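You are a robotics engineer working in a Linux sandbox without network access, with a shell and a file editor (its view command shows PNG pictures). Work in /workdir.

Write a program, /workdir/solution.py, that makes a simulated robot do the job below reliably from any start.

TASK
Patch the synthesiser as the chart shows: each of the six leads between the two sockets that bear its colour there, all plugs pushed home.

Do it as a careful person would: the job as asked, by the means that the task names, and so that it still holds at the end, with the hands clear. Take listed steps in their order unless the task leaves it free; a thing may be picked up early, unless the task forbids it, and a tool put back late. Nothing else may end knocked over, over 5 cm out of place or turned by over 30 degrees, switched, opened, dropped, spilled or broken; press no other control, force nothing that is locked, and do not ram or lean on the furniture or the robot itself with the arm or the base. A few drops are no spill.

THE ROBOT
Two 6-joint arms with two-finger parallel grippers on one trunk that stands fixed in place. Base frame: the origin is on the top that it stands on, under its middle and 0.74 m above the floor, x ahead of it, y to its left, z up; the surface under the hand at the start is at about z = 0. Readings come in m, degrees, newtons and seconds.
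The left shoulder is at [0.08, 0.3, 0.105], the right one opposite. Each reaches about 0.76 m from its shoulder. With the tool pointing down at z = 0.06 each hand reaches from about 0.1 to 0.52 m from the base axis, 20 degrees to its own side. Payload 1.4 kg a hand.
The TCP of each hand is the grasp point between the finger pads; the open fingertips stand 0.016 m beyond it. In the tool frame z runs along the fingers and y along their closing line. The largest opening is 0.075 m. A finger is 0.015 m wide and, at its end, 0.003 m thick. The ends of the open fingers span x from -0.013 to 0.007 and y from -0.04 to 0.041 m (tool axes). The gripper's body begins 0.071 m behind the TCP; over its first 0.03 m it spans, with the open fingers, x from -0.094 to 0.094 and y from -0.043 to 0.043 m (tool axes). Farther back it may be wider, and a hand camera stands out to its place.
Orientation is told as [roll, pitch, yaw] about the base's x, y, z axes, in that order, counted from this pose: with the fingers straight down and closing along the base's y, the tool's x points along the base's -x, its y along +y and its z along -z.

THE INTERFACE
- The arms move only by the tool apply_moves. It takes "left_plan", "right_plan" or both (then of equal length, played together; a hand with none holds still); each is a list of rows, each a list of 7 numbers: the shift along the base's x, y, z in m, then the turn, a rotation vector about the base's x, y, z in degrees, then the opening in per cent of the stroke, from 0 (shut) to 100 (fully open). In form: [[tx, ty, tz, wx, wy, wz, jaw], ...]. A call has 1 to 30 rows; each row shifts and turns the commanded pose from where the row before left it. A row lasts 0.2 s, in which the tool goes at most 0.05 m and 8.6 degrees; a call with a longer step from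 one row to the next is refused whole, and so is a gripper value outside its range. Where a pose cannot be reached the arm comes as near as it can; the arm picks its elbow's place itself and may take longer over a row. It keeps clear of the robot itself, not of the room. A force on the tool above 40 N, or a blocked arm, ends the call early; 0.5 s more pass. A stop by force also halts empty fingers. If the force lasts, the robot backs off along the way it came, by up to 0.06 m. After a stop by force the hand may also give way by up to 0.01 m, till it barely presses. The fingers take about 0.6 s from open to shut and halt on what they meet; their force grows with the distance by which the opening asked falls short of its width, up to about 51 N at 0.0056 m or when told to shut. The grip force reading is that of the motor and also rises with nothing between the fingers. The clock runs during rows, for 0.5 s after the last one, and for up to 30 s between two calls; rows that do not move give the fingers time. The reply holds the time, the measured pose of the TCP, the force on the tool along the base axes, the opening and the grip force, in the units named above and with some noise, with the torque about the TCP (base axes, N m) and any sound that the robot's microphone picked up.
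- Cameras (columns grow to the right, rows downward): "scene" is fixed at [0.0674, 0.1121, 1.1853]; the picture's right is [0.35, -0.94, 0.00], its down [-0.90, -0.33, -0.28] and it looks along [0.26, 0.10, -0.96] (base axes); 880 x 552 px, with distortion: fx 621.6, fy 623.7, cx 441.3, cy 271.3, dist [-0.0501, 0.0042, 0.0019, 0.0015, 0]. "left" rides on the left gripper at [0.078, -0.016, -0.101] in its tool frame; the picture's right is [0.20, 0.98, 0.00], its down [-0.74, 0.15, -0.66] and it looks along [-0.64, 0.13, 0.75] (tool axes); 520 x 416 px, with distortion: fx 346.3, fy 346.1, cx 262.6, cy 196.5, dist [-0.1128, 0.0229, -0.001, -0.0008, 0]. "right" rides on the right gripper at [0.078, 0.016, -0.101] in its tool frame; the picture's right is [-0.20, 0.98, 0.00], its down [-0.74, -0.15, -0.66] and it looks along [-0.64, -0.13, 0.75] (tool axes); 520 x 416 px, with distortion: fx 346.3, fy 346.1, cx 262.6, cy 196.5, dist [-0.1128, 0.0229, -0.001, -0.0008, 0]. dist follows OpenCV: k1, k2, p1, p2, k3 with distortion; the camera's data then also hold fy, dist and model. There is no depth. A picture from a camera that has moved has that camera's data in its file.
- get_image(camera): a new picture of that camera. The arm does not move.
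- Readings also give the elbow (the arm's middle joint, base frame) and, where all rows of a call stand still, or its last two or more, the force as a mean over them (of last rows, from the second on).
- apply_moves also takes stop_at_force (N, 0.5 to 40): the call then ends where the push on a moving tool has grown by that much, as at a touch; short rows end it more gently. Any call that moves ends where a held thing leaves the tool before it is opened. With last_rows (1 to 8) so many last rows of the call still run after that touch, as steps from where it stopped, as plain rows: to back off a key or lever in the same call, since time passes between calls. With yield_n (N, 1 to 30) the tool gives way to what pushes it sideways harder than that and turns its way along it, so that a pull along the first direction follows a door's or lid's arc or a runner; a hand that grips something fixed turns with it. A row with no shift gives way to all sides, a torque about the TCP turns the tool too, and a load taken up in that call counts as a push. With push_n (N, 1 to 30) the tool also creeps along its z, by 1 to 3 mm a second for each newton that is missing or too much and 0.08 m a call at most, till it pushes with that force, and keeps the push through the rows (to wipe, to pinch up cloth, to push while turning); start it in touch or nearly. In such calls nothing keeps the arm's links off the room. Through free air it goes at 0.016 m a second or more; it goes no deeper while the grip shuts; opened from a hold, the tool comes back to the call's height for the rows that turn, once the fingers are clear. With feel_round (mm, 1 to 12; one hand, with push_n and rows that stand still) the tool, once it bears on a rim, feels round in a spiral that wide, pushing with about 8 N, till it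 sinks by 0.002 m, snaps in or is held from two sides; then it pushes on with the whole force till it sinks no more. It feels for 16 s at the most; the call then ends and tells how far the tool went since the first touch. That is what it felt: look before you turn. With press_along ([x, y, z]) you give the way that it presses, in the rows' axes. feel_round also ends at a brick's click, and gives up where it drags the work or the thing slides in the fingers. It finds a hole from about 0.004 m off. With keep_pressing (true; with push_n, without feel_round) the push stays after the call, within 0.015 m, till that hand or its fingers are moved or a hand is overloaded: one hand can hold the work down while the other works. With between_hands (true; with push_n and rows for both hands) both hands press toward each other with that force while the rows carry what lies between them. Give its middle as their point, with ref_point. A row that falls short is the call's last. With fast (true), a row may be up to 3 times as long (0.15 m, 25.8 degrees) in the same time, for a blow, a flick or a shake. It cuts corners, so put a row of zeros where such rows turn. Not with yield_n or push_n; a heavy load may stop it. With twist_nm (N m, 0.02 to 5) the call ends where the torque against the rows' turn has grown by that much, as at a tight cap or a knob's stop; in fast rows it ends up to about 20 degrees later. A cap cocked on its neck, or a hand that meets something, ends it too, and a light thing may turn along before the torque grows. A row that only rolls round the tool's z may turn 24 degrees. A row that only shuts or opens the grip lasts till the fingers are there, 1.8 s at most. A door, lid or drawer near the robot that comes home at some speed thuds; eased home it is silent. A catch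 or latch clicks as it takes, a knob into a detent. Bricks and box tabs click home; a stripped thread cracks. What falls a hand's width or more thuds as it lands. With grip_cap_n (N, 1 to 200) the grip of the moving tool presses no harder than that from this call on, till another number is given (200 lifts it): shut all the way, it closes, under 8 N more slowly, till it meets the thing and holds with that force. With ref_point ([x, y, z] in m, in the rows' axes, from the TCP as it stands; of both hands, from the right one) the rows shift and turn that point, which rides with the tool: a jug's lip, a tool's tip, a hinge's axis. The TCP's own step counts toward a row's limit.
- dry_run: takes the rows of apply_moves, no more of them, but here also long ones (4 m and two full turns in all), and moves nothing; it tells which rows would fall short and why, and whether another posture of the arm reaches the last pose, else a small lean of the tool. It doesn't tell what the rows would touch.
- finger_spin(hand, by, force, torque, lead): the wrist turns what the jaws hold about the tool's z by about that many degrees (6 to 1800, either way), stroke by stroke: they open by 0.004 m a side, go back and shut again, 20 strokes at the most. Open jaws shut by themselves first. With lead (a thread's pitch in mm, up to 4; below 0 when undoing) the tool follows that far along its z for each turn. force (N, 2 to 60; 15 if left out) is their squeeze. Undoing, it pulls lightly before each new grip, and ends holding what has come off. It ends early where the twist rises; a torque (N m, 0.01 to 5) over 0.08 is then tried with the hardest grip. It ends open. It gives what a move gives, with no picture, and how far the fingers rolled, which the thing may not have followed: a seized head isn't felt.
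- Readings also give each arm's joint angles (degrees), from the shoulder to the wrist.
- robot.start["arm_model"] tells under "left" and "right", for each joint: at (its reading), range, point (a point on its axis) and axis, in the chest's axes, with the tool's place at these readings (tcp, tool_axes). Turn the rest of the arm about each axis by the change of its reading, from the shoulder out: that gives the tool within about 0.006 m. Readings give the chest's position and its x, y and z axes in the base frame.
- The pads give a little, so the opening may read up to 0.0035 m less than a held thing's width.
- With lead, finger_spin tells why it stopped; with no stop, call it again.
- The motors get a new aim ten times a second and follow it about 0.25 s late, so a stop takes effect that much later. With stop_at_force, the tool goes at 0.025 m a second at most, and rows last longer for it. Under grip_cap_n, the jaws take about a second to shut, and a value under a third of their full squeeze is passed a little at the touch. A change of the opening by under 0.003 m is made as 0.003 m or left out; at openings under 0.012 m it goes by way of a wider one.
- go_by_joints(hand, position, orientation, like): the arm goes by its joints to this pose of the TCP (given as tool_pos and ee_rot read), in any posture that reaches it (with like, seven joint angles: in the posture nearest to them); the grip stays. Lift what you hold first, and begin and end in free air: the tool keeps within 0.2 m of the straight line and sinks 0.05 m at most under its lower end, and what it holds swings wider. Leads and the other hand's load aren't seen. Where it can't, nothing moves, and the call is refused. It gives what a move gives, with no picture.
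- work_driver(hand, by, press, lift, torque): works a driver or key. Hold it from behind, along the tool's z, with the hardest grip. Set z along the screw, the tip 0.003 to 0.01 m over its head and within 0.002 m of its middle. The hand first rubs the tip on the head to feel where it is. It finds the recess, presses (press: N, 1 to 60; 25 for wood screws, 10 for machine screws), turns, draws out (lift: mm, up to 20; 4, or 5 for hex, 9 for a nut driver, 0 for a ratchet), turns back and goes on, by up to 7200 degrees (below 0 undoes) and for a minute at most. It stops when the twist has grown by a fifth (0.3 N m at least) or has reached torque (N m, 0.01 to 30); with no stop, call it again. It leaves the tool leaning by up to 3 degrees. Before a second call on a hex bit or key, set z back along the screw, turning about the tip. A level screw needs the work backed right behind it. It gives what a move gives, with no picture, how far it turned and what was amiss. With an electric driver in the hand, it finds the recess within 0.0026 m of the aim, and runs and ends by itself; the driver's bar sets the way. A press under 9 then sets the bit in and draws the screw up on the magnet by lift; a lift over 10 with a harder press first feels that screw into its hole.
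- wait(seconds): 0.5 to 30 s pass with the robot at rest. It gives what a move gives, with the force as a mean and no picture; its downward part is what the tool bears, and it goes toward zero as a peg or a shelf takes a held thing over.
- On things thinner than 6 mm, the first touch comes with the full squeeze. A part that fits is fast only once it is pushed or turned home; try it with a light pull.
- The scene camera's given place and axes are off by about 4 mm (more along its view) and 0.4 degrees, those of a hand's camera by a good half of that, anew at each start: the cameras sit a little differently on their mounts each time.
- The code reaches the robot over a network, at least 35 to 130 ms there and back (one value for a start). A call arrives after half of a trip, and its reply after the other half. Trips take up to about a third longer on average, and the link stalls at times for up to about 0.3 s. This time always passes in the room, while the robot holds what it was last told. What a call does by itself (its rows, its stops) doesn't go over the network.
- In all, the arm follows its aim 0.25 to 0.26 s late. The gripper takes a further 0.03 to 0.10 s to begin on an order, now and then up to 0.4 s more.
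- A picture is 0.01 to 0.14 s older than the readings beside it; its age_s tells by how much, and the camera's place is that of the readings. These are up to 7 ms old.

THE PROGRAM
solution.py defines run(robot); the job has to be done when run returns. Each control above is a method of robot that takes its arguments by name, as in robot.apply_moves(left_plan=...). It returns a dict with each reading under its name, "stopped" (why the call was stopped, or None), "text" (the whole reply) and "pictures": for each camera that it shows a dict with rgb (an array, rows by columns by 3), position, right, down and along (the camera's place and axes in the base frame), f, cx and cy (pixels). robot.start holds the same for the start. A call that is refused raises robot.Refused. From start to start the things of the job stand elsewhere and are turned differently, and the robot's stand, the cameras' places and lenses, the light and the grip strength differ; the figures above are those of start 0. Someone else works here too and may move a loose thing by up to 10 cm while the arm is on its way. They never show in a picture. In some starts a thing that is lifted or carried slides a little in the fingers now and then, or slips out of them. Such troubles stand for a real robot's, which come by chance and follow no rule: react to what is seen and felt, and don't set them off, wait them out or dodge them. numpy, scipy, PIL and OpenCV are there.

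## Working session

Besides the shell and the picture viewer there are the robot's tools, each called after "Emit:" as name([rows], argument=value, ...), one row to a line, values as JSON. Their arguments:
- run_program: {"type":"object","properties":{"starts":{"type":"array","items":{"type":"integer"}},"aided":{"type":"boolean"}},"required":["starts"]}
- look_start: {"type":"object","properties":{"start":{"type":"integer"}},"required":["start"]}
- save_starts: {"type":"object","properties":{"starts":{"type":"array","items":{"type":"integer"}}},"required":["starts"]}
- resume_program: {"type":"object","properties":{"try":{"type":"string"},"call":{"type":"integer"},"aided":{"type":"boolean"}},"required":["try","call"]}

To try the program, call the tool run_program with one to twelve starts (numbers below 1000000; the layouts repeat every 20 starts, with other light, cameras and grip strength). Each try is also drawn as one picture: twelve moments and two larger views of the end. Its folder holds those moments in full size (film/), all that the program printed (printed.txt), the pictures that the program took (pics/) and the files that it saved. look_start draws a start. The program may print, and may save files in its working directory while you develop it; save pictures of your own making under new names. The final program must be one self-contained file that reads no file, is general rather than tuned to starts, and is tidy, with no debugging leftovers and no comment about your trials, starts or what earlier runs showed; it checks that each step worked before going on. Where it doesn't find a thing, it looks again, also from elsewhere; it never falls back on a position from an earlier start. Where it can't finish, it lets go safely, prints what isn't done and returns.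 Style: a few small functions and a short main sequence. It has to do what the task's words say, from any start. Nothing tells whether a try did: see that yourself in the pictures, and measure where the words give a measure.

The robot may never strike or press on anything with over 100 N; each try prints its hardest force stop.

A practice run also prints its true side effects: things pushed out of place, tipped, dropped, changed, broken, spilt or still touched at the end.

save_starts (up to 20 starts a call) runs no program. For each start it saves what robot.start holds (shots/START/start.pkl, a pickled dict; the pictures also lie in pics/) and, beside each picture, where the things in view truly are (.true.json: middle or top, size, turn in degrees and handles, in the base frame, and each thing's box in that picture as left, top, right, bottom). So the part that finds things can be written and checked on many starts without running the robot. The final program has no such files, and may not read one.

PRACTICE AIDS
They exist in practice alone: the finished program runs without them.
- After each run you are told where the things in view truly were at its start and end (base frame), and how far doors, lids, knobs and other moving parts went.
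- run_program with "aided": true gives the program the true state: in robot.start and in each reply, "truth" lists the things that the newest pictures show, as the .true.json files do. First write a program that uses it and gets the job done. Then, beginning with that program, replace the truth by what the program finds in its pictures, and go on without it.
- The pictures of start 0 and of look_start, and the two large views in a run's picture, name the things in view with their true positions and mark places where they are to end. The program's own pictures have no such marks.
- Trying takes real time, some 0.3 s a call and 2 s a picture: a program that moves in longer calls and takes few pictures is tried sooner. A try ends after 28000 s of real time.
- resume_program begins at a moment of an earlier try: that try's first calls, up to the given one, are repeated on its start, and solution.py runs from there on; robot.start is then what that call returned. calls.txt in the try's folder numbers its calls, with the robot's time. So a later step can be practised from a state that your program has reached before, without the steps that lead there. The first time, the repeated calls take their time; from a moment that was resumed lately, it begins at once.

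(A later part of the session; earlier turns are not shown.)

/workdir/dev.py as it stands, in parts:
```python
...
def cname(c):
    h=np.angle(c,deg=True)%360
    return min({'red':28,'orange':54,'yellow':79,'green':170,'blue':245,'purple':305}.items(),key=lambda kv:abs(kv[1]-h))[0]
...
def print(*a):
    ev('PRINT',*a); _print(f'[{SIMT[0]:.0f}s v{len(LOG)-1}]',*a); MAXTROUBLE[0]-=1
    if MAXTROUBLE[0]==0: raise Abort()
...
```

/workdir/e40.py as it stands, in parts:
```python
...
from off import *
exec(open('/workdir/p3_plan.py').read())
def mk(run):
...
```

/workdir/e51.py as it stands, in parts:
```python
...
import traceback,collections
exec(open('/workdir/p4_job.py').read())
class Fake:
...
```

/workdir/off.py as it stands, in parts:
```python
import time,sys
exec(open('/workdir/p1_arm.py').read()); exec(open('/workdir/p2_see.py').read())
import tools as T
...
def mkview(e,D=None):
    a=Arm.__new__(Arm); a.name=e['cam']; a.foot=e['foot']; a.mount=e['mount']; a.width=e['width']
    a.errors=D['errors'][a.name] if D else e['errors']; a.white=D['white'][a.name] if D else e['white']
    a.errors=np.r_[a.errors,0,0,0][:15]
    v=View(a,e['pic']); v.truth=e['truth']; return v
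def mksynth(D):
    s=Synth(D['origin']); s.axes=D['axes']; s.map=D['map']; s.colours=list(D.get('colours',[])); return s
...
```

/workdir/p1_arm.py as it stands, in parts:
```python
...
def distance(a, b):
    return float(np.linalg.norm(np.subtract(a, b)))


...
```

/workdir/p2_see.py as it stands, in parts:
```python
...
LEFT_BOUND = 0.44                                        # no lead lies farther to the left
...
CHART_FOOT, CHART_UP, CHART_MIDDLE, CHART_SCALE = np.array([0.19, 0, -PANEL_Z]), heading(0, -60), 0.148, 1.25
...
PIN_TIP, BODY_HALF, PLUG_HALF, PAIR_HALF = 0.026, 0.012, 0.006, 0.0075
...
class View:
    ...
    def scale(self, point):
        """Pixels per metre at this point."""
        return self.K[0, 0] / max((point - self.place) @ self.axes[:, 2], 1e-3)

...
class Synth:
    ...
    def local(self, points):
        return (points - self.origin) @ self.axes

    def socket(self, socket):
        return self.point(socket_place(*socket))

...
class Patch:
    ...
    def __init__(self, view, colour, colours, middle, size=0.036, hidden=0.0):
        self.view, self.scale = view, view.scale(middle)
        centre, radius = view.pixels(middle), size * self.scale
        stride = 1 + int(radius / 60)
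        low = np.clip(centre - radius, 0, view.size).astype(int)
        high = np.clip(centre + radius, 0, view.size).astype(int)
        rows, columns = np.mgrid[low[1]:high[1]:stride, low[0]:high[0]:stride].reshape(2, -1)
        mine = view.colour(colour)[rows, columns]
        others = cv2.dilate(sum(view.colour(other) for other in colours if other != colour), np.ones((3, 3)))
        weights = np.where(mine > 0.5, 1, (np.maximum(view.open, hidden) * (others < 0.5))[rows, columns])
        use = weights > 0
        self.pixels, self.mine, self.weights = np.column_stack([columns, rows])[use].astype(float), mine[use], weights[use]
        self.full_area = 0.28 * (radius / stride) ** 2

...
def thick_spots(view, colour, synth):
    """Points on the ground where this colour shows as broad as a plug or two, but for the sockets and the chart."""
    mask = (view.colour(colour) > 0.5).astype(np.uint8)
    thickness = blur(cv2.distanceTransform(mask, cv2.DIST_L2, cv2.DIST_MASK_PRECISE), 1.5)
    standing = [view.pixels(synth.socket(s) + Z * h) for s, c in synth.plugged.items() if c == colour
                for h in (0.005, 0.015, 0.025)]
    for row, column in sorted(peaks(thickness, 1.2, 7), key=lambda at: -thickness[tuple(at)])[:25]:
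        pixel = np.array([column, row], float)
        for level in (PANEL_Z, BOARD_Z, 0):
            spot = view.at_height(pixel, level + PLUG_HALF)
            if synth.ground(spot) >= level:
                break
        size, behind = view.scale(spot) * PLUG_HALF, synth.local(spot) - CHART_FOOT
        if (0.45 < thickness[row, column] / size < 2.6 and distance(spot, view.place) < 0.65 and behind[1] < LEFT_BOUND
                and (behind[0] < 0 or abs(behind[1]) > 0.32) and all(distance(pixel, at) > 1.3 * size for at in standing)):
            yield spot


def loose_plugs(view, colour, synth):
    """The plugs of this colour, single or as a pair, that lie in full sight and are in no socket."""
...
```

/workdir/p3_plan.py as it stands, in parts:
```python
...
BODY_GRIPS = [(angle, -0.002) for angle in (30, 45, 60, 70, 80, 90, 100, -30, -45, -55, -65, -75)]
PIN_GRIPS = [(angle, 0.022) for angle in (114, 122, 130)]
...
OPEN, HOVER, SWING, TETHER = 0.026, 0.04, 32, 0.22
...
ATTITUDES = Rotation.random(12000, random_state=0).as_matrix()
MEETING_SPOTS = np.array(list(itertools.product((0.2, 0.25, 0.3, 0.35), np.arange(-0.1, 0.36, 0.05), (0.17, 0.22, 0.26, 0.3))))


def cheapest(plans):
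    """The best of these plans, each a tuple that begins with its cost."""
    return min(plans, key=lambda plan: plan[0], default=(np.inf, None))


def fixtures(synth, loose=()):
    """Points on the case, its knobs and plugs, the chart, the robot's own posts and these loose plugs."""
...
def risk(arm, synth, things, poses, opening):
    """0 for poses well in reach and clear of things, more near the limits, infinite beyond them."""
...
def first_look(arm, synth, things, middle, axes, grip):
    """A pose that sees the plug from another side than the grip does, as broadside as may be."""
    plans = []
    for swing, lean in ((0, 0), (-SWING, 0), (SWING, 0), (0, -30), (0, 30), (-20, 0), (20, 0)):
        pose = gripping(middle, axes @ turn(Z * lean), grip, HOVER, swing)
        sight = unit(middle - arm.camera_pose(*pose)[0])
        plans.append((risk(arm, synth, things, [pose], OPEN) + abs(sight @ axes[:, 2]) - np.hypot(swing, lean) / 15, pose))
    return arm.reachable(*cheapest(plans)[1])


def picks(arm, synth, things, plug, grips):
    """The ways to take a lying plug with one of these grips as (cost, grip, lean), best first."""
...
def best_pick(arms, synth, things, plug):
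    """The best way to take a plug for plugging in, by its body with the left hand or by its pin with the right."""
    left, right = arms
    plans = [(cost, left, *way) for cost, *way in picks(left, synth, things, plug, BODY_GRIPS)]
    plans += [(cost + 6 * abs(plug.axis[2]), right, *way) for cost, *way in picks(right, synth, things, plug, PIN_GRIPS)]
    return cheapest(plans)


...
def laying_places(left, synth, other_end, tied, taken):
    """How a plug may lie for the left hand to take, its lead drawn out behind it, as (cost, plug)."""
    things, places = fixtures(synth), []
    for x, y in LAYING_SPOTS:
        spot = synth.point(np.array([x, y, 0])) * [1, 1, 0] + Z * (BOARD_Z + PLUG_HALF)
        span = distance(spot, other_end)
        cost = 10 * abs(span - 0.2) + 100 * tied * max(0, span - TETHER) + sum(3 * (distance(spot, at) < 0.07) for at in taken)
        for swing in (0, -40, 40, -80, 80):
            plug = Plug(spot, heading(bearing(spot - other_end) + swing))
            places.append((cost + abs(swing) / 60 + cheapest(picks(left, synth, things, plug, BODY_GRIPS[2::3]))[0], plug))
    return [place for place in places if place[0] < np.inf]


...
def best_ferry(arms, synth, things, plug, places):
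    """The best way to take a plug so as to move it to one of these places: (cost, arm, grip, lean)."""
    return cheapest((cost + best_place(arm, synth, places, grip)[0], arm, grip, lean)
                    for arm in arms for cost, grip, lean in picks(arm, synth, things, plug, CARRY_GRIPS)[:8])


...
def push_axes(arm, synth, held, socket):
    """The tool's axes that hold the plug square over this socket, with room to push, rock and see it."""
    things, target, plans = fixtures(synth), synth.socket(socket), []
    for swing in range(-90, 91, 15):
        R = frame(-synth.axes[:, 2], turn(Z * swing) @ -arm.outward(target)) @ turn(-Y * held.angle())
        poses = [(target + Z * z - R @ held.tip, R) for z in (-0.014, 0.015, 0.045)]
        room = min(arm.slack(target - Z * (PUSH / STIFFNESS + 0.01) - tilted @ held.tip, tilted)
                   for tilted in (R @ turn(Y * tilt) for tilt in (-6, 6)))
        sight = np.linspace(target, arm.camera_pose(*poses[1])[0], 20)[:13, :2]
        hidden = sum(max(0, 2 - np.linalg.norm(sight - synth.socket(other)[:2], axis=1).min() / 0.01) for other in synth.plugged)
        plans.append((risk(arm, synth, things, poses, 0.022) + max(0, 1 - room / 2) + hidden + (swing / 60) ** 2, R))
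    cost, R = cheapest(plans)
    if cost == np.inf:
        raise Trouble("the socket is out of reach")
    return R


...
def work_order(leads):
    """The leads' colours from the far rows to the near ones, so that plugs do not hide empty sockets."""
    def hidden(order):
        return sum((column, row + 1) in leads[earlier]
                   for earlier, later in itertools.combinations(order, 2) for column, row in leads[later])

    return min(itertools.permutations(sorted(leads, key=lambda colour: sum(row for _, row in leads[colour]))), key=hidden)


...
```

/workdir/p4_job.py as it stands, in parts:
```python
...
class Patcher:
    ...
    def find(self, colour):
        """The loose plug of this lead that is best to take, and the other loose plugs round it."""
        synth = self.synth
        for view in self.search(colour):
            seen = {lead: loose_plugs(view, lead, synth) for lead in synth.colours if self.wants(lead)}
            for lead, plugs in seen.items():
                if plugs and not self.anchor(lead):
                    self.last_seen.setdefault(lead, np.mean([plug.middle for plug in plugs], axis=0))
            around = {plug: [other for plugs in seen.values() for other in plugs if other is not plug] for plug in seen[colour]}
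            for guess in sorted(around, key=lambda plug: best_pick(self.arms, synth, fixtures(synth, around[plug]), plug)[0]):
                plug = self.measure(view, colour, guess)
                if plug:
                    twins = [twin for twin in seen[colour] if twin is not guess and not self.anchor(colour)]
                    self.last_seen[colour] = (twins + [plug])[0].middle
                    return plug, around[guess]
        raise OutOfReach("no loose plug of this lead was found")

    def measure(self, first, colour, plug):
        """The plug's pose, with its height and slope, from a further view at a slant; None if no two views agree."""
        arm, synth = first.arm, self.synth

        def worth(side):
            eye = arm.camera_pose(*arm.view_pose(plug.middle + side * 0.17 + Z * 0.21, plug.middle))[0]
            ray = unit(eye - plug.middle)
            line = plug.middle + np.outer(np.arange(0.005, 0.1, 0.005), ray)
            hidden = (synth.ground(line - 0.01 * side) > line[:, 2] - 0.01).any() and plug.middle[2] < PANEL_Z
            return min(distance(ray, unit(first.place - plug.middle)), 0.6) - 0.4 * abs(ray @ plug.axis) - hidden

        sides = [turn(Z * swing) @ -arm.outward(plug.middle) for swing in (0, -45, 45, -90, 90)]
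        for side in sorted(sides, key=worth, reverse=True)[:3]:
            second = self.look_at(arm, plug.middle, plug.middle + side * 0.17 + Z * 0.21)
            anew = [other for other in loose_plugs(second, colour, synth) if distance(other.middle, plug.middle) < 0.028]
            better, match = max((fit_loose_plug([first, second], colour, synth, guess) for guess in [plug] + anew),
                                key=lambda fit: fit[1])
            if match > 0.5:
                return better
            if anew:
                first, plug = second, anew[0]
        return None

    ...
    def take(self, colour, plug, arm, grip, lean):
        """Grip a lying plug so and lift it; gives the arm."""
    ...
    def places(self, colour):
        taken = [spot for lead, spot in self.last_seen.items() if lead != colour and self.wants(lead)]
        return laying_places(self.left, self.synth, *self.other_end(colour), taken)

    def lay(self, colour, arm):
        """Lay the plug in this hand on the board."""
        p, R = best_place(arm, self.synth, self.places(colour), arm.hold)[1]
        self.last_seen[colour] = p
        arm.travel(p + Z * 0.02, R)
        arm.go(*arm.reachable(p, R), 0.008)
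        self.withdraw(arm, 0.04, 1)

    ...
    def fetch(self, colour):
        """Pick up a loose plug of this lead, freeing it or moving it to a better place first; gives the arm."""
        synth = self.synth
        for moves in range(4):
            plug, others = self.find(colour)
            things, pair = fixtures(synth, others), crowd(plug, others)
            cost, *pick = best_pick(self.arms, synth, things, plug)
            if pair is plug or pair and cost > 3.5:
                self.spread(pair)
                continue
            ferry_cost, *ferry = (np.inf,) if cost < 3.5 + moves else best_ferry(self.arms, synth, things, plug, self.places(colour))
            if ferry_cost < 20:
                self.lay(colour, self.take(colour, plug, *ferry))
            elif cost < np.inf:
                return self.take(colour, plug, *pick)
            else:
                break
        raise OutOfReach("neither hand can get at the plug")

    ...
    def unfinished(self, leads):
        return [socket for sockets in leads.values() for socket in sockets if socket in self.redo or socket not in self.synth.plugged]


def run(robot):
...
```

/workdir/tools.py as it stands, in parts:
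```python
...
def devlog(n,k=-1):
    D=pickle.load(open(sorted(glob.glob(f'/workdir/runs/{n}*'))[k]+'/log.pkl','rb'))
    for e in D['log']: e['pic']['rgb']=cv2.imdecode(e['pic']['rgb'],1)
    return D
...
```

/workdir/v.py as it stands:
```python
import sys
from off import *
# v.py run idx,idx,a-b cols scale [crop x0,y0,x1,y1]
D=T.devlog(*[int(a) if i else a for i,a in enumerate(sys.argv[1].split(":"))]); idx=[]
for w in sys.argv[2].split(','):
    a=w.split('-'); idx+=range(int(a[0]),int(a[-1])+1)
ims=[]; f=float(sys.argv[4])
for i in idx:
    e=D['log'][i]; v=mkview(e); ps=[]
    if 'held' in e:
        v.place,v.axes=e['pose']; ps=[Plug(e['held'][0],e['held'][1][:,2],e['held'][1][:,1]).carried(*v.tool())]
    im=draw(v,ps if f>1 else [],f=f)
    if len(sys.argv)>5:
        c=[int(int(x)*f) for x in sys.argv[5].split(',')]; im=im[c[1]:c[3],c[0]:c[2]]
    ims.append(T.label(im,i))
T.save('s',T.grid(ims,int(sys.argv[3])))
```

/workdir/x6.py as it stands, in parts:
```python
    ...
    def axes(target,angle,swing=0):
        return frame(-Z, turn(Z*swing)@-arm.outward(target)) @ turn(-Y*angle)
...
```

```bash
cd /workdir && python3 - <<'EOF'
def sub(f,a,b):
    s=open(f).read(); assert s.count(a)==1,(f,a,s.count(a)); open(f,'w').write(s.replace(a,b))
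A='p1_arm.py';P='p3_plan.py'; J='p4_job.py'; S='p2_see.py'
sub(S,'''        return ramp''' if False else '''        self.pixels, self.mine, self.weights = np.column_stack([columns, rows])[use].astype(float), mine[use], weights[use]
''','''        self.pixels = np.column_stack([columns, rows])[use].astype(float)
        self.mine, self.weights = mine[use], weights[use]
''')
sub(S,'''        if (0.45 < thickness[row, column] / size < 2.6 and distance(spot, view.place) < 0.65 and behind[1] < LEFT_BOUND
                and (behind[0] < 0 or abs(behind[1]) > 0.32) and all(distance(pixel, at) > 1.3 * size for at in standing)):
''','''        possible = distance(spot, view.place) < 0.65 and y < LEFT_BOUND and (x < CHART_FOOT[0] or abs(y) > 0.32)
        broad = 0.45 < thickness[row, column] / size < 2.6
        if possible and broad and all(distance(pixel, at) > 1.3 * size for at in standing):
''')
sub(S,"size, behind = view.scale(spot) * PLUG_HALF, synth.local(spot) - CHART_FOOT","size, (x, y, _) = view.scale(spot) * PLUG_HALF, synth.local(spot)")
sub(P,"MEETING_SPOTS = np.array(list(itertools.product((0.2, 0.25, 0.3, 0.35), np.arange(-0.1, 0.36, 0.05), (0.17, 0.22, 0.26, 0.3))))",
"MEETING_SPOTS = np.array(list(itertools.product((0.2, 0.25, 0.3, 0.35), np.arange(-0.1, 0.36, 0.05),\n                                                (0.17, 0.22, 0.26, 0.3))))")
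sub(P,'''        plans.append((risk(arm, synth, things, [pose], OPEN) + abs(sight @ axes[:, 2]) - np.hypot(swing, lean) / 15, pose))
''','''        cost = risk(arm, synth, things, [pose], OPEN) + abs(sight @ axes[:, 2]) - np.hypot(swing, lean) / 15
        plans.append((cost, pose))
''')
sub(P,'''    plans += [(cost + 6 * abs(plug.axis[2]), right, *way) for cost, *way in picks(right, synth, things, plug, PIN_GRIPS)]
''','''    plans += [(cost + 6 * abs(plug.axis[2]), right, *way)
              for cost, *way in picks(right, synth, things, plug, PIN_GRIPS)]
''')
sub(P,'''        cost = 10 * abs(span - 0.2) + 100 * tied * max(0, span - TETHER) + sum(3 * (distance(spot, at) < 0.07) for at in taken)
''','''        crowding = sum(distance(spot, at) < 0.07 for at in taken)
        cost = 10 * abs(span - 0.2) + 100 * tied * max(0, span - TETHER) + 3 * crowding
''')
sub(P,'''            places.append((cost + abs(swing) / 60 + cheapest(picks(left, synth, things, plug, BODY_GRIPS[2::3]))[0], plug))
''','''            taking = cheapest(picks(left, synth, things, plug, BODY_GRIPS[2::3]))[0]
            places.append((cost + abs(swing) / 60 + taking, plug))
''')
sub(P,'''        hidden = sum(max(0, 2 - np.linalg.norm(sight - synth.socket(other)[:2], axis=1).min() / 0.01) for other in synth.plugged)
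''','''        hidden = sum(max(0, 2 - np.linalg.norm(sight - synth.socket(other)[:2], axis=1).min() / 0.01)
                     for other in synth.plugged)
''')
sub(P,'''    return min(itertools.permutations(sorted(leads, key=lambda colour: sum(row for _, row in leads[colour]))), key=hidden)
''','''    by_rows = sorted(leads, key=lambda colour: sum(row for _, row in leads[colour]))
    return min(itertools.permutations(by_rows), key=hidden)
''')
sub(J,'''            around = {plug: [other for plugs in seen.values() for other in plugs if other is not plug] for plug in seen[colour]}
            for guess in sorted(around, key=lambda plug: best_pick(self.arms, synth, fixtures(synth, around[plug]), plug)[0]):
''','''            around = {plug: [other for plugs in seen.values() for other in plugs if other is not plug]
                      for plug in seen[colour]}
            costs = {plug: best_pick(self.arms, synth, fixtures(synth, around[plug]), plug)[0] for plug in around}
            for guess in sorted(costs, key=costs.get):
''')
sub(J,'''            anew = [other for other in loose_plugs(second, colour, synth) if distance(other.middle, plug.middle) < 0.028]
''','''            anew = [seen for seen in loose_plugs(second, colour, synth) if distance(seen.middle, plug.middle) < 0.028]
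''')
sub(J,'''            ferry_cost, *ferry = (np.inf,) if cost < 3.5 + moves else best_ferry(self.arms, synth, things, plug, self.places(colour))
            if ferry_cost < 20:
                self.lay(colour, self.take(colour, plug, *ferry))
            elif cost < np.inf:
                return self.take(colour, plug, *pick)
            else:
                break
''','''            if cost >= 3.5 + moves:
                ferry_cost, *ferry = best_ferry(self.arms, synth, things, plug, self.places(colour))
                if ferry_cost < 20:
                    self.lay(colour, self.take(colour, plug, *ferry))
                    continue
            if cost == np.inf:
                break
            return self.take(colour, plug, *pick)
''')
sub(J,'''        return [socket for sockets in leads.values() for socket in sockets if socket in self.redo or socket not in self.synth.plugged]
''','''        return [socket for sockets in leads.values() for socket in sockets
                if socket in self.redo or socket not in self.synth.plugged]
''')
EOF
awk 'length>120{print FILENAME":"FNR":"length}' p?_*.py; ./build.sh p3_plan.py p4_job.py dev.py && timeout 300 python3 e52.py 0 5; cat > e58.py <<'EOF'
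from off import *
for run,idx in (('052_start13',(54,66,113,152,160)),('052_start19',(39,83,141))):
    D=T.devlog(run); s=mksynth(D); c=next(c for c in s.colours if cname(c)=='orange')
    for i in idx: print(run,i,[p.middle.round(3) for p in loose_plugs(mkview(D['log'][i]),c,s)],[x.round(2) for x in thick_spots(mkview(D['log'][i]),c,s)][:3])
EOF
python3 e58.py
```

```text
052_start13 54 [] []
052_start13 66 [] []
052_start13 113 [array([0.21 , 0.088, 0.015]), array([0.21 , 0.053, 0.015])] [array([0.21, 0.09, 0.02]), array([0.2 , 0.05, 0.02])]
052_start13 152 [] []
052_start13 160 [array([0.21 , 0.087, 0.015]), array([0.208, 0.053, 0.016])] [array([0.21, 0.09, 0.02]), array([0.21, 0.05, 0.02])]
052_start19 39 [] []
052_start19 83 [array([ 0.224, -0.106,  0.018])] [array([ 0.22, -0.07,  0.02]), array([ 0.22, -0.1 ,  0.02]), array([ 0.23, -0.1 ,  0.02])]
052_start19 141 [array([ 0.227, -0.073,  0.019]), array([ 0.226, -0.106,  0.016])] [array([ 0.22, -0.07,  0.02]), array([ 0.23, -0.07,  0.02]), array([ 0.23, -0.07,  0.02])]
```

```bash
cd /workdir; mkdir -p old7 && cp p?_*.py old7/
```

```text
(no output)
```

Emit:
run_program(starts=[216,200,201,214,213,219,208,207,202,209,210,212], aided=true)

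```text
start 216: the program ran to its end; ended at 1790 s after 961 calls; force stops 0; side effects: patch lead orange a is still touched; patch lead purple is still touched; patch lead orange is still touched; picture: runs/055_start216/film.png
truly, at the start (base frame, m): red lead middle [0.545, -0.299, 0.003]; red plug middle [0.436, -0.293, 0.006], turned 96.0 degrees; red plug middle [0.44, -0.327, 0.006], turned 96.0 degrees; yellow lead middle [0.36, 0.4, 0.012]; yellow plug middle [0.253, 0.417, 0.015], turned 90.0 degrees; yellow plug middle [0.253, 0.383, 0.015], turned 90.0 degrees; blue lead middle [0.644, -0.352, 0.003]; blue plug middle [0.536, -0.371, 0.006], turned 110.0 degrees; blue plug middle [0.549, -0.404, 0.006], turned 108.0 degrees; green lead middle [0.36, 0.33, 0.012]; green plug middle [0.253, 0.347, 0.015], turned 90.0 degrees; green plug middle [0.253, 0.313, 0.015], turned 90.0 degrees; purple lead middle [0.523, -0.403, 0.003]; purple plug middle [0.417, -0.381, 0.006], turned 87.0 degrees; purple plug middle [0.415, -0.416, 0.006], turned 87.0 degrees; orange lead middle [0.36, -0.13, 0.012]
truly, at the end (base frame, m): red lead middle [0.466, 0.18, 0.085]; red plug middle [0.405, 0.204, 0.072], turned 163.0 degrees; red plug middle [0.404, 0.158, 0.072], turned 158.0 degrees; yellow lead middle [0.442, 0.139, 0.11]; yellow plug middle [0.404, 0.067, 0.072], turned 10.0 degrees; yellow plug middle [0.368, 0.204, 0.072], turned 65.0 degrees; blue lead middle [0.392, 0.067, 0.093]; blue plug middle [0.368, 0.158, 0.072], turned 59.0 degrees; blue plug middle [0.404, 0.02, 0.072], turned 33.0 degrees; green lead middle [0.404, 0.063, 0.097]; green plug middle [0.368, 0.02, 0.072], turned 64.0 degrees; green plug middle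 [0.333, 0.112, 0.072], turned 53.0 degrees; purple lead middle [0.372, -0.037, 0.079]; purple plug middle [0.34, -0.12, 0.022], turned -9.0 degrees; purple plug middle [0.325, -0.117, 0.023], turned 0.0 degrees; orange lead middle [0.351, -0.109, 0.058]
truly, parts that move: patch volume knob turns from 0 (shut) to 270 (open) degrees: 215 at the start, 215 to 215 on the way, 215 at the end; patch tone knob turns from 0 (shut) to 270 (open) degrees: 184 at the start, 184 to 184 on the way, 184 at the end; patch decay knob turns from 0 (shut) to 270 (open) degrees: 153 at the start, 153 to 153 on the way, 153 at the end; patch tune knob turns from 0 (shut) to 270 (open) degrees: 91 at the start, 91 to 91 on the way, 91 at the end; patch rate knob turns from 0 (shut) to 270 (open) degrees: 122 at the start, 122 to 122 on the way, 122 at the end; patch tempo knob turns from 0 (shut) to 270 (open) degrees: 60 at the start, 60 to 60 on the way, 60 at the end
[867s v152] Lead between sockets (4, 0) and (1, 1): the pin did not go into the socket.
[1607s v251] Lead between sockets (5, 0) and (4, 2): the panel is not where it was.
ABORT
plugged 8 views 290 calls 961 real 5405

start 200: the program ran to its end; ended at 1995 s after 955 calls; force stops 0; side effects: none; picture: runs/055_start200/film.png
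truly, at the start (base frame, m): red lead middle [0.528, -0.11, 0.003]; red plug middle [0.421, -0.092, 0.006], turned 90.0 degrees; red plug middle [0.421, -0.128, 0.006], turned 90.0 degrees; yellow lead middle [0.336, 0.595, 0.012]; yellow plug middle [0.229, 0.611, 0.015], turned 91.0 degrees; yellow plug middle [0.229, 0.576, 0.015], turned 91.0 degrees; blue lead middle [0.601, -0.23, 0.004]; blue plug middle [0.509, -0.174, 0.006], turned 70.0 degrees; blue plug middle [0.494, -0.208, 0.006], turned 68.0 degrees; green lead middle [0.337, 0.525, 0.012]; green plug middle [0.23, 0.541, 0.015], turned 91.0 degrees; green plug middle [0.23, 0.506, 0.015], turned 91.0 degrees; purple lead middle [0.631, -0.237, 0.005]; purple plug middle [0.525, -0.266, 0.007], turned 118.0 degrees; purple plug middle [0.545, -0.306, 0.006], turned 121.0 degrees; orange plug middle [0.236, 0.046, 0.015], turned 91.0 degrees
truly, at the end (base frame, m): red lead middle [0.446, 0.393, 0.094]; red plug middle [0.385, 0.354, 0.072], turned 3.0 degrees; red plug middle [0.384, 0.4, 0.072], turned -167.0 degrees; yellow lead middle [0.397, 0.343, 0.118]; yellow plug middle [0.348, 0.4, 0.072], turned 109.0 degrees; yellow plug middle [0.386, 0.262, 0.072], turned -8.0 degrees; blue lead middle [0.411, 0.308, 0.097]; blue plug middle [0.349, 0.354, 0.072], turned 5.0 degrees; blue plug middle [0.386, 0.216, 0.072], turned 168.0 degrees; green lead middle [0.395, 0.268, 0.105]; green plug middle [0.35, 0.216, 0.072], turned 79.0 degrees; green plug middle [0.313, 0.307, 0.072], turned 88.0 degrees; purple lead middle [0.404, 0.225, 0.117]; purple plug middle [0.351, 0.17, 0.072], turned -24.0 degrees; purple plug middle [0.35, 0.262, 0.072], turned 83.0 degrees; orange lead middle [0.39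, 0.231, 0.12]
truly, parts that move: patch volume knob turns from 0 (shut) to 270 (open) degrees: 215 at the start, 215 to 215 on the way, 215 at the end; patch tone knob turns from 0 (shut) to 270 (open) degrees: 184 at the start, 184 to 184 on the way, 184 at the end; patch tempo knob turns from 0 (shut) to 270 (open) degrees: 60 at the start, 60 to 60 on the way, 60 at the end
[1589s v177] Lead between sockets (3, 1) and (5, 1): neither hand can get at the plug.
plugged 12 views 230 calls 955 real 5025

start 201: the program ran to its end; ended at 1984 s after 985 calls; force stops 1, the hardest at 40 N; side effects: none; picture: runs/055_start201/film.png
truly, at the start (base frame, m): red lead middle [0.455, -0.26, 0.003]; red plug middle [0.347, -0.247, 0.006], turned 92.0 degrees; red plug middle [0.349, -0.282, 0.006], turned 92.0 degrees; yellow lead middle [0.304, 0.45, 0.012]; yellow plug middle [0.197, 0.469, 0.015], turned 89.0 degrees; yellow plug middle [0.196, 0.434, 0.015], turned 89.0 degrees; blue lead middle [0.556, -0.326, 0.003]; blue plug middle [0.449, -0.307, 0.006], turned 89.0 degrees; blue plug middle [0.449, -0.342, 0.006], turned 89.0 degrees; green lead middle [0.303, 0.38, 0.012]; green plug middle [0.196, 0.399, 0.015], turned 89.0 degrees; green plug middle [0.195, 0.364, 0.015], turned 89.0 degrees; purple lead middle [0.498, -0.416, 0.003]; purple plug middle [0.39, -0.399, 0.006], turned 91.0 degrees; purple plug middle [0.391, -0.434, 0.006], turned 91.0 degrees; orange lead middle [0.295, -0.08, 0.012]
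truly, at the end (base frame, m): red lead middle [0.408, 0.232, 0.089]; red plug middle [0.345, 0.207, 0.072], turned 80.0 degrees; red plug middle [0.345, 0.253, 0.072], turned 158.0 degrees; yellow lead middle [0.391, 0.193, 0.097]; yellow plug middle [0.309, 0.253, 0.072], turned 73.0 degrees; yellow plug middle [0.343, 0.115, 0.072], turned 151.0 degrees; blue lead middle [0.336, 0.133, 0.084]; blue plug middle [0.343, 0.069, 0.072], turned 118.0 degrees; blue plug middle [0.308, 0.207, 0.072], turned -25.0 degrees; green lead middle [0.294, 0.121, 0.093]; green plug middle [0.272, 0.161, 0.072], turned 54.0 degrees; green plug middle [0.307, 0.069, 0.072], turned -22.0 degrees; purple lead middle [0.313, 0.059, 0.098]; purple plug middle [0.306, 0.023, 0.072], turned 146.0 degrees; purple plug middle [0.307, 0.115, 0.074], turned -26.0 degrees; orange lead middle [0.317, 0.051, 0.086]
plugged 12 views 234 calls 985 real 5344

start 214: the program ran to its end; ended at 1717 s after 857 calls; force stops 0; side effects: none; picture: runs/055_start214/film.png
truly, at the start (base frame, m): red lead middle [0.489, -0.21, 0.003]; red plug middle [0.382, -0.192, 0.006], turned 90.0 degrees; red plug middle [0.382, -0.227, 0.006], turned 90.0 degrees; yellow lead middle [0.323, 0.496, 0.012]; yellow plug middle [0.215, 0.513, 0.015], turned 91.0 degrees; yellow plug middle [0.216, 0.478, 0.015], turned 91.0 degrees; blue lead middle [0.514, -0.277, 0.003]; blue plug middle [0.407, -0.259, 0.006], turned 89.0 degrees; blue plug middle [0.407, -0.294, 0.006], turned 89.0 degrees; green lead middle [0.324, 0.426, 0.012]; green plug middle [0.216, 0.443, 0.015], turned 91.0 degrees; green plug middle [0.217, 0.408, 0.015], turned 91.0 degrees; purple lead middle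 [0.526, -0.358, 0.003]; purple plug middle [0.418, -0.351, 0.006], turned 96.0 degrees; purple plug middle [0.422, -0.386, 0.006], turned 96.0 degrees; orange lead middle [0.329, -0.034, 0.012]
truly, at the end (base frame, m): red lead middle [0.429, 0.279, 0.079]; red plug middle [0.37, 0.301, 0.072], turned 178.0 degrees; red plug middle [0.37, 0.255, 0.072], turned 169.0 degrees; yellow lead middle [0.392, 0.227, 0.096]; yellow plug middle [0.333, 0.301, 0.072], turned 85.0 degrees; yellow plug middle [0.371, 0.163, 0.072], turned -115.0 degrees; blue lead middle [0.401, 0.203, 0.101]; blue plug middle [0.334, 0.254, 0.072], turned 71.0 degrees; blue plug middle [0.372, 0.117, 0.072], turned 154.0 degrees; green lead middle [0.387, 0.17, 0.11]; green plug middle [0.299, 0.208, 0.072], turned 65.0 degrees; green plug middle [0.336, 0.116, 0.072], turned 71.0 degrees; purple lead middle [0.326, 0.092, 0.102]; purple plug middle [0.335, 0.163, 0.072], turned 65.0 degrees; purple plug middle [0.336, 0.071, 0.072], turned 154.0 degrees; orange lead middle [0.373, 0.135, 0.118]
plugged 12 views 211 calls 857 real 4736

start 213: the program ran to its end; ended at 1916 s after 983 calls; force stops 0; side effects: patch lead purple b is still touched; patch lead orange is still touched; picture: runs/055_start213/film.png
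truly, at the start (base frame, m): red lead middle [0.476, -0.109, 0.003]; red plug middle [0.37, -0.085, 0.006], turned 87.0 degrees; red plug middle [0.368, -0.12, 0.006], turned 87.0 degrees; yellow lead middle [0.31, 0.6, 0.012]; yellow plug middle [0.203, 0.617, 0.015], turned 90.0 degrees; yellow plug middle [0.203, 0.583, 0.015], turned 90.0 degrees; blue lead middle [0.534, -0.193, 0.003]; blue plug middle [0.43, -0.161, 0.006], turned 86.0 degrees; blue plug middle [0.425, -0.196, 0.006], turned 82.0 degrees; green lead middle [0.31, 0.53, 0.012]; green plug middle [0.203, 0.547, 0.015], turned 90.0 degrees; green plug middle [0.203, 0.513, 0.015], turned 90.0 degrees; purple lead middle [0.583, -0.231, 0.004]; purple plug middle [0.477, -0.255, 0.006], turned 112.0 degrees; purple plug middle [0.491, -0.289, 0.006], turned 112.0 degrees; orange lead middle [0.31, 0.07, 0.012]
truly, at the end (base frame, m): red lead middle [0.415, 0.387, 0.075]; red plug middle [0.356, 0.405, 0.072], turned -163.0 degrees; red plug middle [0.356, 0.359, 0.072], turned -175.0 degrees; yellow lead middle [0.312, 0.348, 0.097]; yellow plug middle [0.32, 0.405, 0.072], turned 117.0 degrees; yellow plug middle [0.356, 0.267, 0.072], turned 171.0 degrees; blue lead middle [0.383, 0.315, 0.095]; blue plug middle [0.32, 0.359, 0.072], turned 7.0 degrees; blue plug middle [0.356, 0.221, 0.072], turned 170.0 degrees; green lead middle [0.336, 0.276, 0.085]; green plug middle [0.284, 0.313, 0.072], turned 92.0 degrees; green plug middle [0.32, 0.221, 0.072], turned -19.0 degrees; purple lead middle [0.376, 0.228, 0.111]; purple plug middle [0.32, 0.175, 0.072], turned 156.0 degrees; purple plug middle [0.318, 0.267, 0.072], turned -97.0 degrees; orange lead middle [0.36, 0.241, 0.106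]
[702s v104] Lead between sockets (0, 1) and (3, 0): the pin did not go into the socket.
[1617s v201] Lead between sockets (3, 1) and (5, 1): the right arm stopped short.
ABORT
plugged 12 views 238 calls 983 real 5404

start 219: the program ran to its end; ended at 1873 s after 940 calls; force stops 0; side effects: none; picture: runs/055_start219/film.png
truly, at the start (base frame, m): red lead middle [0.539, -0.264, 0.003]; red plug middle [0.433, -0.242, 0.006], turned 88.0 degrees; red plug middle [0.431, -0.277, 0.006], turned 88.0 degrees; yellow lead middle [0.322, 0.444, 0.012]; yellow plug middle [0.214, 0.46, 0.015], turned 91.0 degrees; yellow plug middle [0.215, 0.425, 0.015], turned 91.0 degrees; blue lead middle [0.636, -0.316, 0.003]; blue plug middle [0.528, -0.306, 0.006], turned 94.0 degrees; blue plug middle [0.531, -0.341, 0.006], turned 94.0 degrees; green lead middle [0.323, 0.374, 0.012]; green plug middle [0.215, 0.39, 0.015], turned 91.0 degrees; green plug middle [0.216, 0.355, 0.015], turned 91.0 degrees; purple lead middle [0.483, -0.408, 0.003]; purple plug middle [0.377, -0.383, 0.006], turned 86.0 degrees; purple plug middle [0.375, -0.418, 0.006], turned 86.0 degrees; orange plug middle [0.223, -0.07, 0.015], turned 91.0 degrees
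truly, at the end (base frame, m): red lead middle [0.427, 0.242, 0.103]; red plug middle [0.37, 0.203, 0.072], turned -104.0 degrees; red plug middle [0.369, 0.249, 0.072], turned 170.0 degrees; yellow lead middle [0.389, 0.175, 0.093]; yellow plug middle [0.333, 0.248, 0.072], turned 73.0 degrees; yellow plug middle [0.372, 0.111, 0.072], turned -116.0 degrees; blue lead middle [0.403, 0.148, 0.098]; blue plug middle [0.372, 0.065, 0.072], turned 129.0 degrees; blue plug middle [0.334, 0.202, 0.072], turned -116.0 degrees; green lead middle [0.375, 0.105, 0.103]; green plug middle [0.299, 0.156, 0.072], turned 53.0 degrees; green plug middle [0.336, 0.064, 0.072], turned -117.0 degrees; purple lead middle [0.389, 0.054, 0.105]; purple plug middle [0.335, 0.11, 0.072], turned -20.0 degrees; purple plug middle [0.337, 0.018, 0.072], turned -119.0 degrees; orange lead middle [0.345, 0.053, 0.092]
[892s v135] Lead between sockets (4, 0) and (1, 1): the pin did not go into the socket.
[1467s v205] Lead between sockets (5, 0) and (4, 2): the plug does not lie as it seemed to.
[1639s v223] Lead between sockets (3, 1) and (5, 1): the right arm stopped short.
plugged 12 views 254 calls 940 real 5003

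start 208: the program ran to its end; ended at 94 s after 42 calls; force stops 0; side effects: none; picture: runs/055_start208/film.png
truly, at the start (base frame, m): red lead middle [0.55, -0.231, 0.004]; red plug middle [0.442, -0.244, 0.006], turned 105.0 degrees; red plug middle [0.453, -0.278, 0.007], turned 107.0 degrees; yellow lead middle [0.31, 0.45, 0.012]; blue lead middle [0.45, -0.272, 0.003]; blue plug middle [0.342, -0.272, 0.006], turned 98.0 degrees; blue plug middle [0.347, -0.306, 0.006], turned 99.0 degrees; green lead middle [0.31, 0.38, 0.012]; green plug middle [0.203, 0.363, 0.015], turned 90.0 degrees; purple lead middle [0.6, -0.446, 0.003]; purple plug middle [0.512, -0.382, 0.006], turned 64.0 degrees; purple plug middle [0.496, -0.414, 0.006], turned 63.0 degrees; orange lead middle [0.31, -0.08, 0.012]; orange plug middle [0.203, -0.063, 0.015], turned 90.0 degrees; orange plug middle [0.203, -0.097, 0.015], turned 90.0 degrees; patch tempo knob middle [0.399, 0.255, 0.068], turned to 60.0 degrees (shut 0.0, open 270.0)
truly, at the end (base frame, m): red lead middle [0.55, -0.231, 0.004]; red plug middle [0.442, -0.244, 0.006], turned 105.0 degrees; red plug middle [0.453, -0.278, 0.007], turned 107.0 degrees; yellow lead middle [0.31, 0.45, 0.012]; blue lead middle [0.45, -0.272, 0.003]; blue plug middle [0.342, -0.272, 0.006], turned 98.0 degrees; blue plug middle [0.347, -0.306, 0.006], turned 99.0 degrees; green lead middle [0.31, 0.38, 0.012]; green plug middle [0.203, 0.397, 0.015], turned 90.0 degrees; green plug middle [0.203, 0.363, 0.015], turned 90.0 degrees; purple lead middle [0.6, -0.446, 0.003]; purple plug middle [0.512, -0.382, 0.006], turned 64.0 degrees; purple plug middle [0.496, -0.414, 0.006], turned 63.0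 degrees; orange lead middle [0.31, -0.08, 0.012]; orange plug middle [0.203, -0.063, 0.015], turned 90.0 degrees; orange plug middle [0.203, -0.097, 0.015], turned 90.0 degrees
truly, parts that move: patch tempo knob turns from 0 (shut) to 270 (open) degrees: 60 at the start, 60 to 60 on the way, 60 at the end; patch tune knob turns from 0 (shut) to 270 (open) degrees: 91 at the start, 91 to 91 on the way, 91 at the end; patch rate knob turns from 0 (shut) to 270 (open) degrees: 122 at the start, 122 to 122 on the way, 122 at the end
[85s v17] Not done: the left camera did not find the sockets.
plugged 0 views 18 calls 42 real 120

start 207: the program ran to its end; ended at 1761 s after 915 calls; force stops 0; side effects: none; picture: runs/055_start207/film.png
truly, at the start (base frame, m): red lead middle [0.498, -0.306, 0.003]; red plug middle [0.391, -0.286, 0.006], turned 89.0 degrees; red plug middle [0.39, -0.321, 0.006], turned 89.0 degrees; yellow lead middle [0.337, 0.403, 0.012]; yellow plug middle [0.229, 0.418, 0.015], turned 91.0 degrees; yellow plug middle [0.23, 0.383, 0.015], turned 91.0 degrees; blue lead middle [0.629, -0.351, 0.003]; blue plug middle [0.521, -0.363, 0.006], turned 106.0 degrees; blue plug middle [0.531, -0.397, 0.006], turned 106.0 degrees; green lead middle [0.338, 0.333, 0.012]; green plug middle [0.23, 0.348, 0.015], turned 91.0 degrees; green plug middle [0.231, 0.313, 0.015], turned 91.0 degrees; purple lead middle [0.549, -0.429, 0.003]; purple plug middle [0.447, -0.465, 0.006], turned 119.0 degrees; purple plug middle [0.463, -0.495, 0.006], turned 118.0 degrees; orange lead middle [0.346, -0.127, 0.012]
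truly, at the end (base frame, m): red lead middle [0.449, 0.181, 0.083]; red plug middle [0.386, 0.161, 0.072], turned -20.0 degrees; red plug middle [0.385, 0.207, 0.072], turned 157.0 degrees; yellow lead middle [0.423, 0.159, 0.092]; yellow plug middle [0.349, 0.206, 0.072], turned 61.0 degrees; yellow plug middle [0.388, 0.069, 0.072], turned -120.0 degrees; blue lead middle [0.418, 0.104, 0.103]; blue plug middle [0.35, 0.16, 0.072], turned 57.0 degrees; blue plug middle [0.388, 0.023, 0.072], turned 131.0 degrees; green lead middle [0.389, 0.077, 0.109]; green plug middle [0.352, 0.022, 0.072], turned 63.0 degrees; green plug middle [0.315, 0.114, 0.072], turned 49.0 degrees; purple lead middle [0.415, 0.024, 0.109]; purple plug middle [0.353, -0.024, 0.072], turned 145.0 degrees; purple plug middle [0.352, 0.068, 0.072], turned -153.0 degrees; orange lead middle [0.386, -0.039, 0.084]
plugged 12 views 206 calls 915 real 5115

start 202: the program ran to its end; ended at 1726 s after 827 calls; force stops 0; side effects: none; picture: runs/055_start202/film.png
truly, at the start (base frame, m): red lead middle [0.479, -0.105, 0.004]; red plug middle [0.369, -0.1, 0.006], turned 94.0 degrees; red plug middle [0.377, -0.128, 0.006], turned 93.0 degrees; yellow lead middle [0.343, 0.596, 0.012]; yellow plug middle [0.235, 0.612, 0.015], turned 91.0 degrees; yellow plug middle [0.236, 0.577, 0.015], turned 91.0 degrees; blue lead middle [0.498, -0.151, 0.004]; blue plug middle [0.395, -0.162, 0.006], turned 111.0 degrees; blue plug middle [0.396, -0.198, 0.006], turned 106.0 degrees; green lead middle [0.344, 0.527, 0.012]; green plug middle [0.237, 0.542, 0.015], turned 91.0 degrees; green plug middle [0.238, 0.507, 0.015], turned 91.0 degrees; purple lead middle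 [0.525, -0.236, 0.003]; purple plug middle [0.424, -0.274, 0.006], turned 120.0 degrees; purple plug middle [0.441, -0.304, 0.006], turned 120.0 degrees; orange lead middle [0.354, 0.067, 0.012]
truly, at the end (base frame, m): red lead middle [0.451, 0.4, 0.091]; red plug middle [0.392, 0.356, 0.072], turned 10.0 degrees; red plug middle [0.391, 0.402, 0.072], turned -168.0 degrees; yellow lead middle [0.431, 0.342, 0.091]; yellow plug middle [0.355, 0.401, 0.072], turned 103.0 degrees; yellow plug middle [0.395, 0.264, 0.072], turned 32.0 degrees; blue lead middle [0.422, 0.307, 0.098]; blue plug middle [0.395, 0.219, 0.072], turned -9.0 degrees; blue plug middle [0.356, 0.355, 0.072], turned -176.0 degrees; green lead middle [0.41, 0.273, 0.104]; green plug middle [0.321, 0.309, 0.072], turned 90.0 degrees; green plug middle [0.359, 0.218, 0.072], turned 76.0 degrees; purple lead middle [0.421, 0.219, 0.12]; purple plug middle [0.359, 0.263, 0.072], turned 83.0 degrees; purple plug middle [0.36, 0.172, 0.072], turned 67.0 degrees; orange lead middle [0.399, 0.233, 0.114]
[1384s v159] Lead between sockets (3, 1) and (5, 1): the left arm stopped short.
plugged 12 views 207 calls 827 real 4410

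start 209: the program ran to its end; ended at 1694 s after 846 calls; force stops 0; side effects: none; picture: runs/055_start209/film.png
truly, at the start (base frame, m): red lead middle [0.552, -0.125, 0.003]; red plug middle [0.446, -0.1, 0.006], turned 86.0 degrees; red plug middle [0.444, -0.135, 0.006], turned 88.0 degrees; yellow lead middle [0.295, 0.601, 0.012]; yellow plug middle [0.188, 0.616, 0.015], turned 91.0 degrees; yellow plug middle [0.188, 0.581, 0.015], turned 91.0 degrees; blue lead middle [0.447, -0.152, 0.005]; blue plug middle [0.348, -0.111, 0.006], turned 75.0 degrees; blue plug middle [0.34, -0.145, 0.006], turned 75.0 degrees; green lead middle [0.297, 0.531, 0.012]; green plug middle [0.189, 0.546, 0.015], turned 91.0 degrees; green plug middle [0.19, 0.511, 0.015], turned 91.0 degrees; purple lead middle [0.448, -0.187, 0.003]; purple plug middle [0.344, -0.22, 0.006], turned 117.0 degrees; purple plug middle [0.36, -0.251, 0.006], turned 117.0 degrees; orange lead middle [0.306, 0.071, 0.012]
truly, at the end (base frame, m): red lead middle [0.402, 0.404, 0.095]; red plug middle [0.344, 0.361, 0.072], turned 9.0 degrees; red plug middle [0.343, 0.407, 0.072], turned -165.0 degrees; yellow lead middle [0.381, 0.361, 0.093]; yellow plug middle [0.307, 0.406, 0.072], turned 106.0 degrees; yellow plug middle [0.346, 0.269, 0.072], turned -8.0 degrees; blue lead middle [0.371, 0.31, 0.1]; blue plug middle [0.347, 0.223, 0.072], turned 171.0 degrees; blue plug middle [0.308, 0.36, 0.072], turned 98.0 degrees; green lead middle [0.355, 0.271, 0.113]; green plug middle [0.311, 0.222, 0.072], turned 77.0 degrees; green plug middle [0.273, 0.313, 0.072], turned 90.0 degrees; purple lead middle [0.366, 0.237, 0.119]; purple plug middle [0.31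, 0.268, 0.072], turned -98.0 degrees; purple plug middle [0.312, 0.176, 0.072], turned 152.0 degrees; orange lead middle [0.349, 0.238, 0.119]
[1292s v168] Lead between sockets (5, 0) and (4, 2): the plug does not lie as it seemed to.
plugged 12 views 222 calls 846 real 4580

start 210: the program ran to its end; ended at 1587 s after 761 calls; force stops 1, the hardest at 40 N; side effects: none; picture: runs/055_start210/film.png
truly, at the start (base frame, m): red lead middle [0.558, -0.152, 0.003]; red plug middle [0.449, -0.148, 0.006], turned 97.0 degrees; red plug middle [0.454, -0.183, 0.006], turned 97.0 degrees; yellow lead middle [0.325, 0.549, 0.012]; yellow plug middle [0.218, 0.563, 0.015], turned 92.0 degrees; yellow plug middle [0.219, 0.528, 0.015], turned 92.0 degrees; blue lead middle [0.487, -0.213, 0.003]; blue plug middle [0.38, -0.188, 0.006], turned 92.0 degrees; blue plug middle [0.381, -0.223, 0.006], turned 92.0 degrees; green lead middle [0.328, 0.479, 0.012]; green plug middle [0.22, 0.493, 0.015], turned 92.0 degrees; green plug middle [0.221, 0.458, 0.015], turned 92.0 degrees; purple lead middle [0.495, -0.307, 0.003]; purple plug middle [0.387, -0.315, 0.006], turned 104.0 degrees; purple plug middle [0.395, -0.349, 0.006], turned 104.0 degrees; orange lead middle [0.343, 0.019, 0.012]
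truly, at the end (base frame, m): red lead middle [0.438, 0.336, 0.081]; red plug middle [0.376, 0.355, 0.072], turned -173.0 degrees; red plug middle [0.378, 0.31, 0.072], turned 179.0 degrees; yellow lead middle [0.421, 0.293, 0.101]; yellow plug middle [0.34, 0.354, 0.072], turned 98.0 degrees; yellow plug middle [0.381, 0.218, 0.072], turned -11.0 degrees; blue lead middle [0.405, 0.259, 0.097]; blue plug middle [0.342, 0.308, 0.072], turned -3.0 degrees; blue plug middle [0.382, 0.172, 0.072], turned 163.0 degrees; green lead middle [0.387, 0.212, 0.114]; green plug middle [0.347, 0.17, 0.072], turned 69.0 degrees; green plug middle [0.308, 0.261, 0.072], turned 78.0 degrees; purple lead middle [0.401, 0.166, 0.125]; purple plug middle [0.345, 0.216, 0.073], turned -106.0 degrees; purple plug middle [0.348, 0.124, 0.072], turned 163.0 degrees; orange lead middle [0.385, 0.182, 0.124]
plugged 12 views 189 calls 761 real 4385

start 212: the program ran to its end; ended at 1734 s after 817 calls; force stops 1, the hardest at 40 N; side effects: none; picture: runs/055_start212/film.png
truly, at the start (base frame, m): red lead middle [0.5, -0.248, 0.003]; red plug middle [0.392, -0.239, 0.006], turned 94.0 degrees; red plug middle [0.394, -0.274, 0.006], turned 94.0 degrees; yellow lead middle [0.309, 0.446, 0.012]; yellow plug middle [0.201, 0.463, 0.015], turned 90.0 degrees; yellow plug middle [0.201, 0.428, 0.015], turned 90.0 degrees; blue lead middle [0.54, -0.328, 0.003]; blue plug middle [0.431, -0.306, 0.006], turned 88.0 degrees; blue plug middle [0.435, -0.345, 0.007], turned 87.0 degrees; green lead middle [0.309, 0.376, 0.012]; green plug middle [0.201, 0.393, 0.015], turned 90.0 degrees; green plug middle [0.202, 0.358, 0.015], turned 90.0 degrees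; purple lead middle [0.431, -0.343, 0.003]; purple plug middle [0.322, -0.348, 0.006], turned 101.0 degrees; purple plug middle [0.33, -0.383, 0.006], turned 101.0 degrees; orange lead middle [0.309, -0.084, 0.012]
truly, at the end (base frame, m): red lead middle [0.416, 0.227, 0.085]; red plug middle [0.353, 0.25, 0.072], turned 167.0 degrees; red plug middle [0.353, 0.204, 0.072], turned 160.0 degrees; yellow lead middle [0.382, 0.181, 0.096]; yellow plug middle [0.317, 0.25, 0.072], turned 75.0 degrees; yellow plug middle [0.354, 0.113, 0.072], turned 147.0 degrees; blue lead middle [0.385, 0.149, 0.1]; blue plug middle [0.317, 0.204, 0.072], turned -25.0 degrees; blue plug middle [0.353, 0.067, 0.072], turned 133.0 degrees; green lead middle [0.354, 0.103, 0.106]; green plug middle [0.281, 0.158, 0.072], turned 52.0 degrees; green plug middle [0.317, 0.066, 0.072], turned -118.0 degrees; purple lead middle [0.376, 0.069, 0.117]; purple plug middle [0.317, 0.02, 0.072], turned -32.0 degrees; purple plug middle [0.317, 0.112, 0.072], turned 158.0 degrees; orange lead middle [0.356, 0.077, 0.116]
[1425s v167] Lead between sockets (3, 1) and (5, 1): the plug does not lie as it seemed to.
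[1489s v174] Lead between sockets (3, 1) and (5, 1): the plug is not where it should be.
plugged 12 views 205 calls 817 real 4660
```

```bash
cd /workdir
python3 v.py 055_start208 0-11 4 0.75
```

```text
(no output)
```

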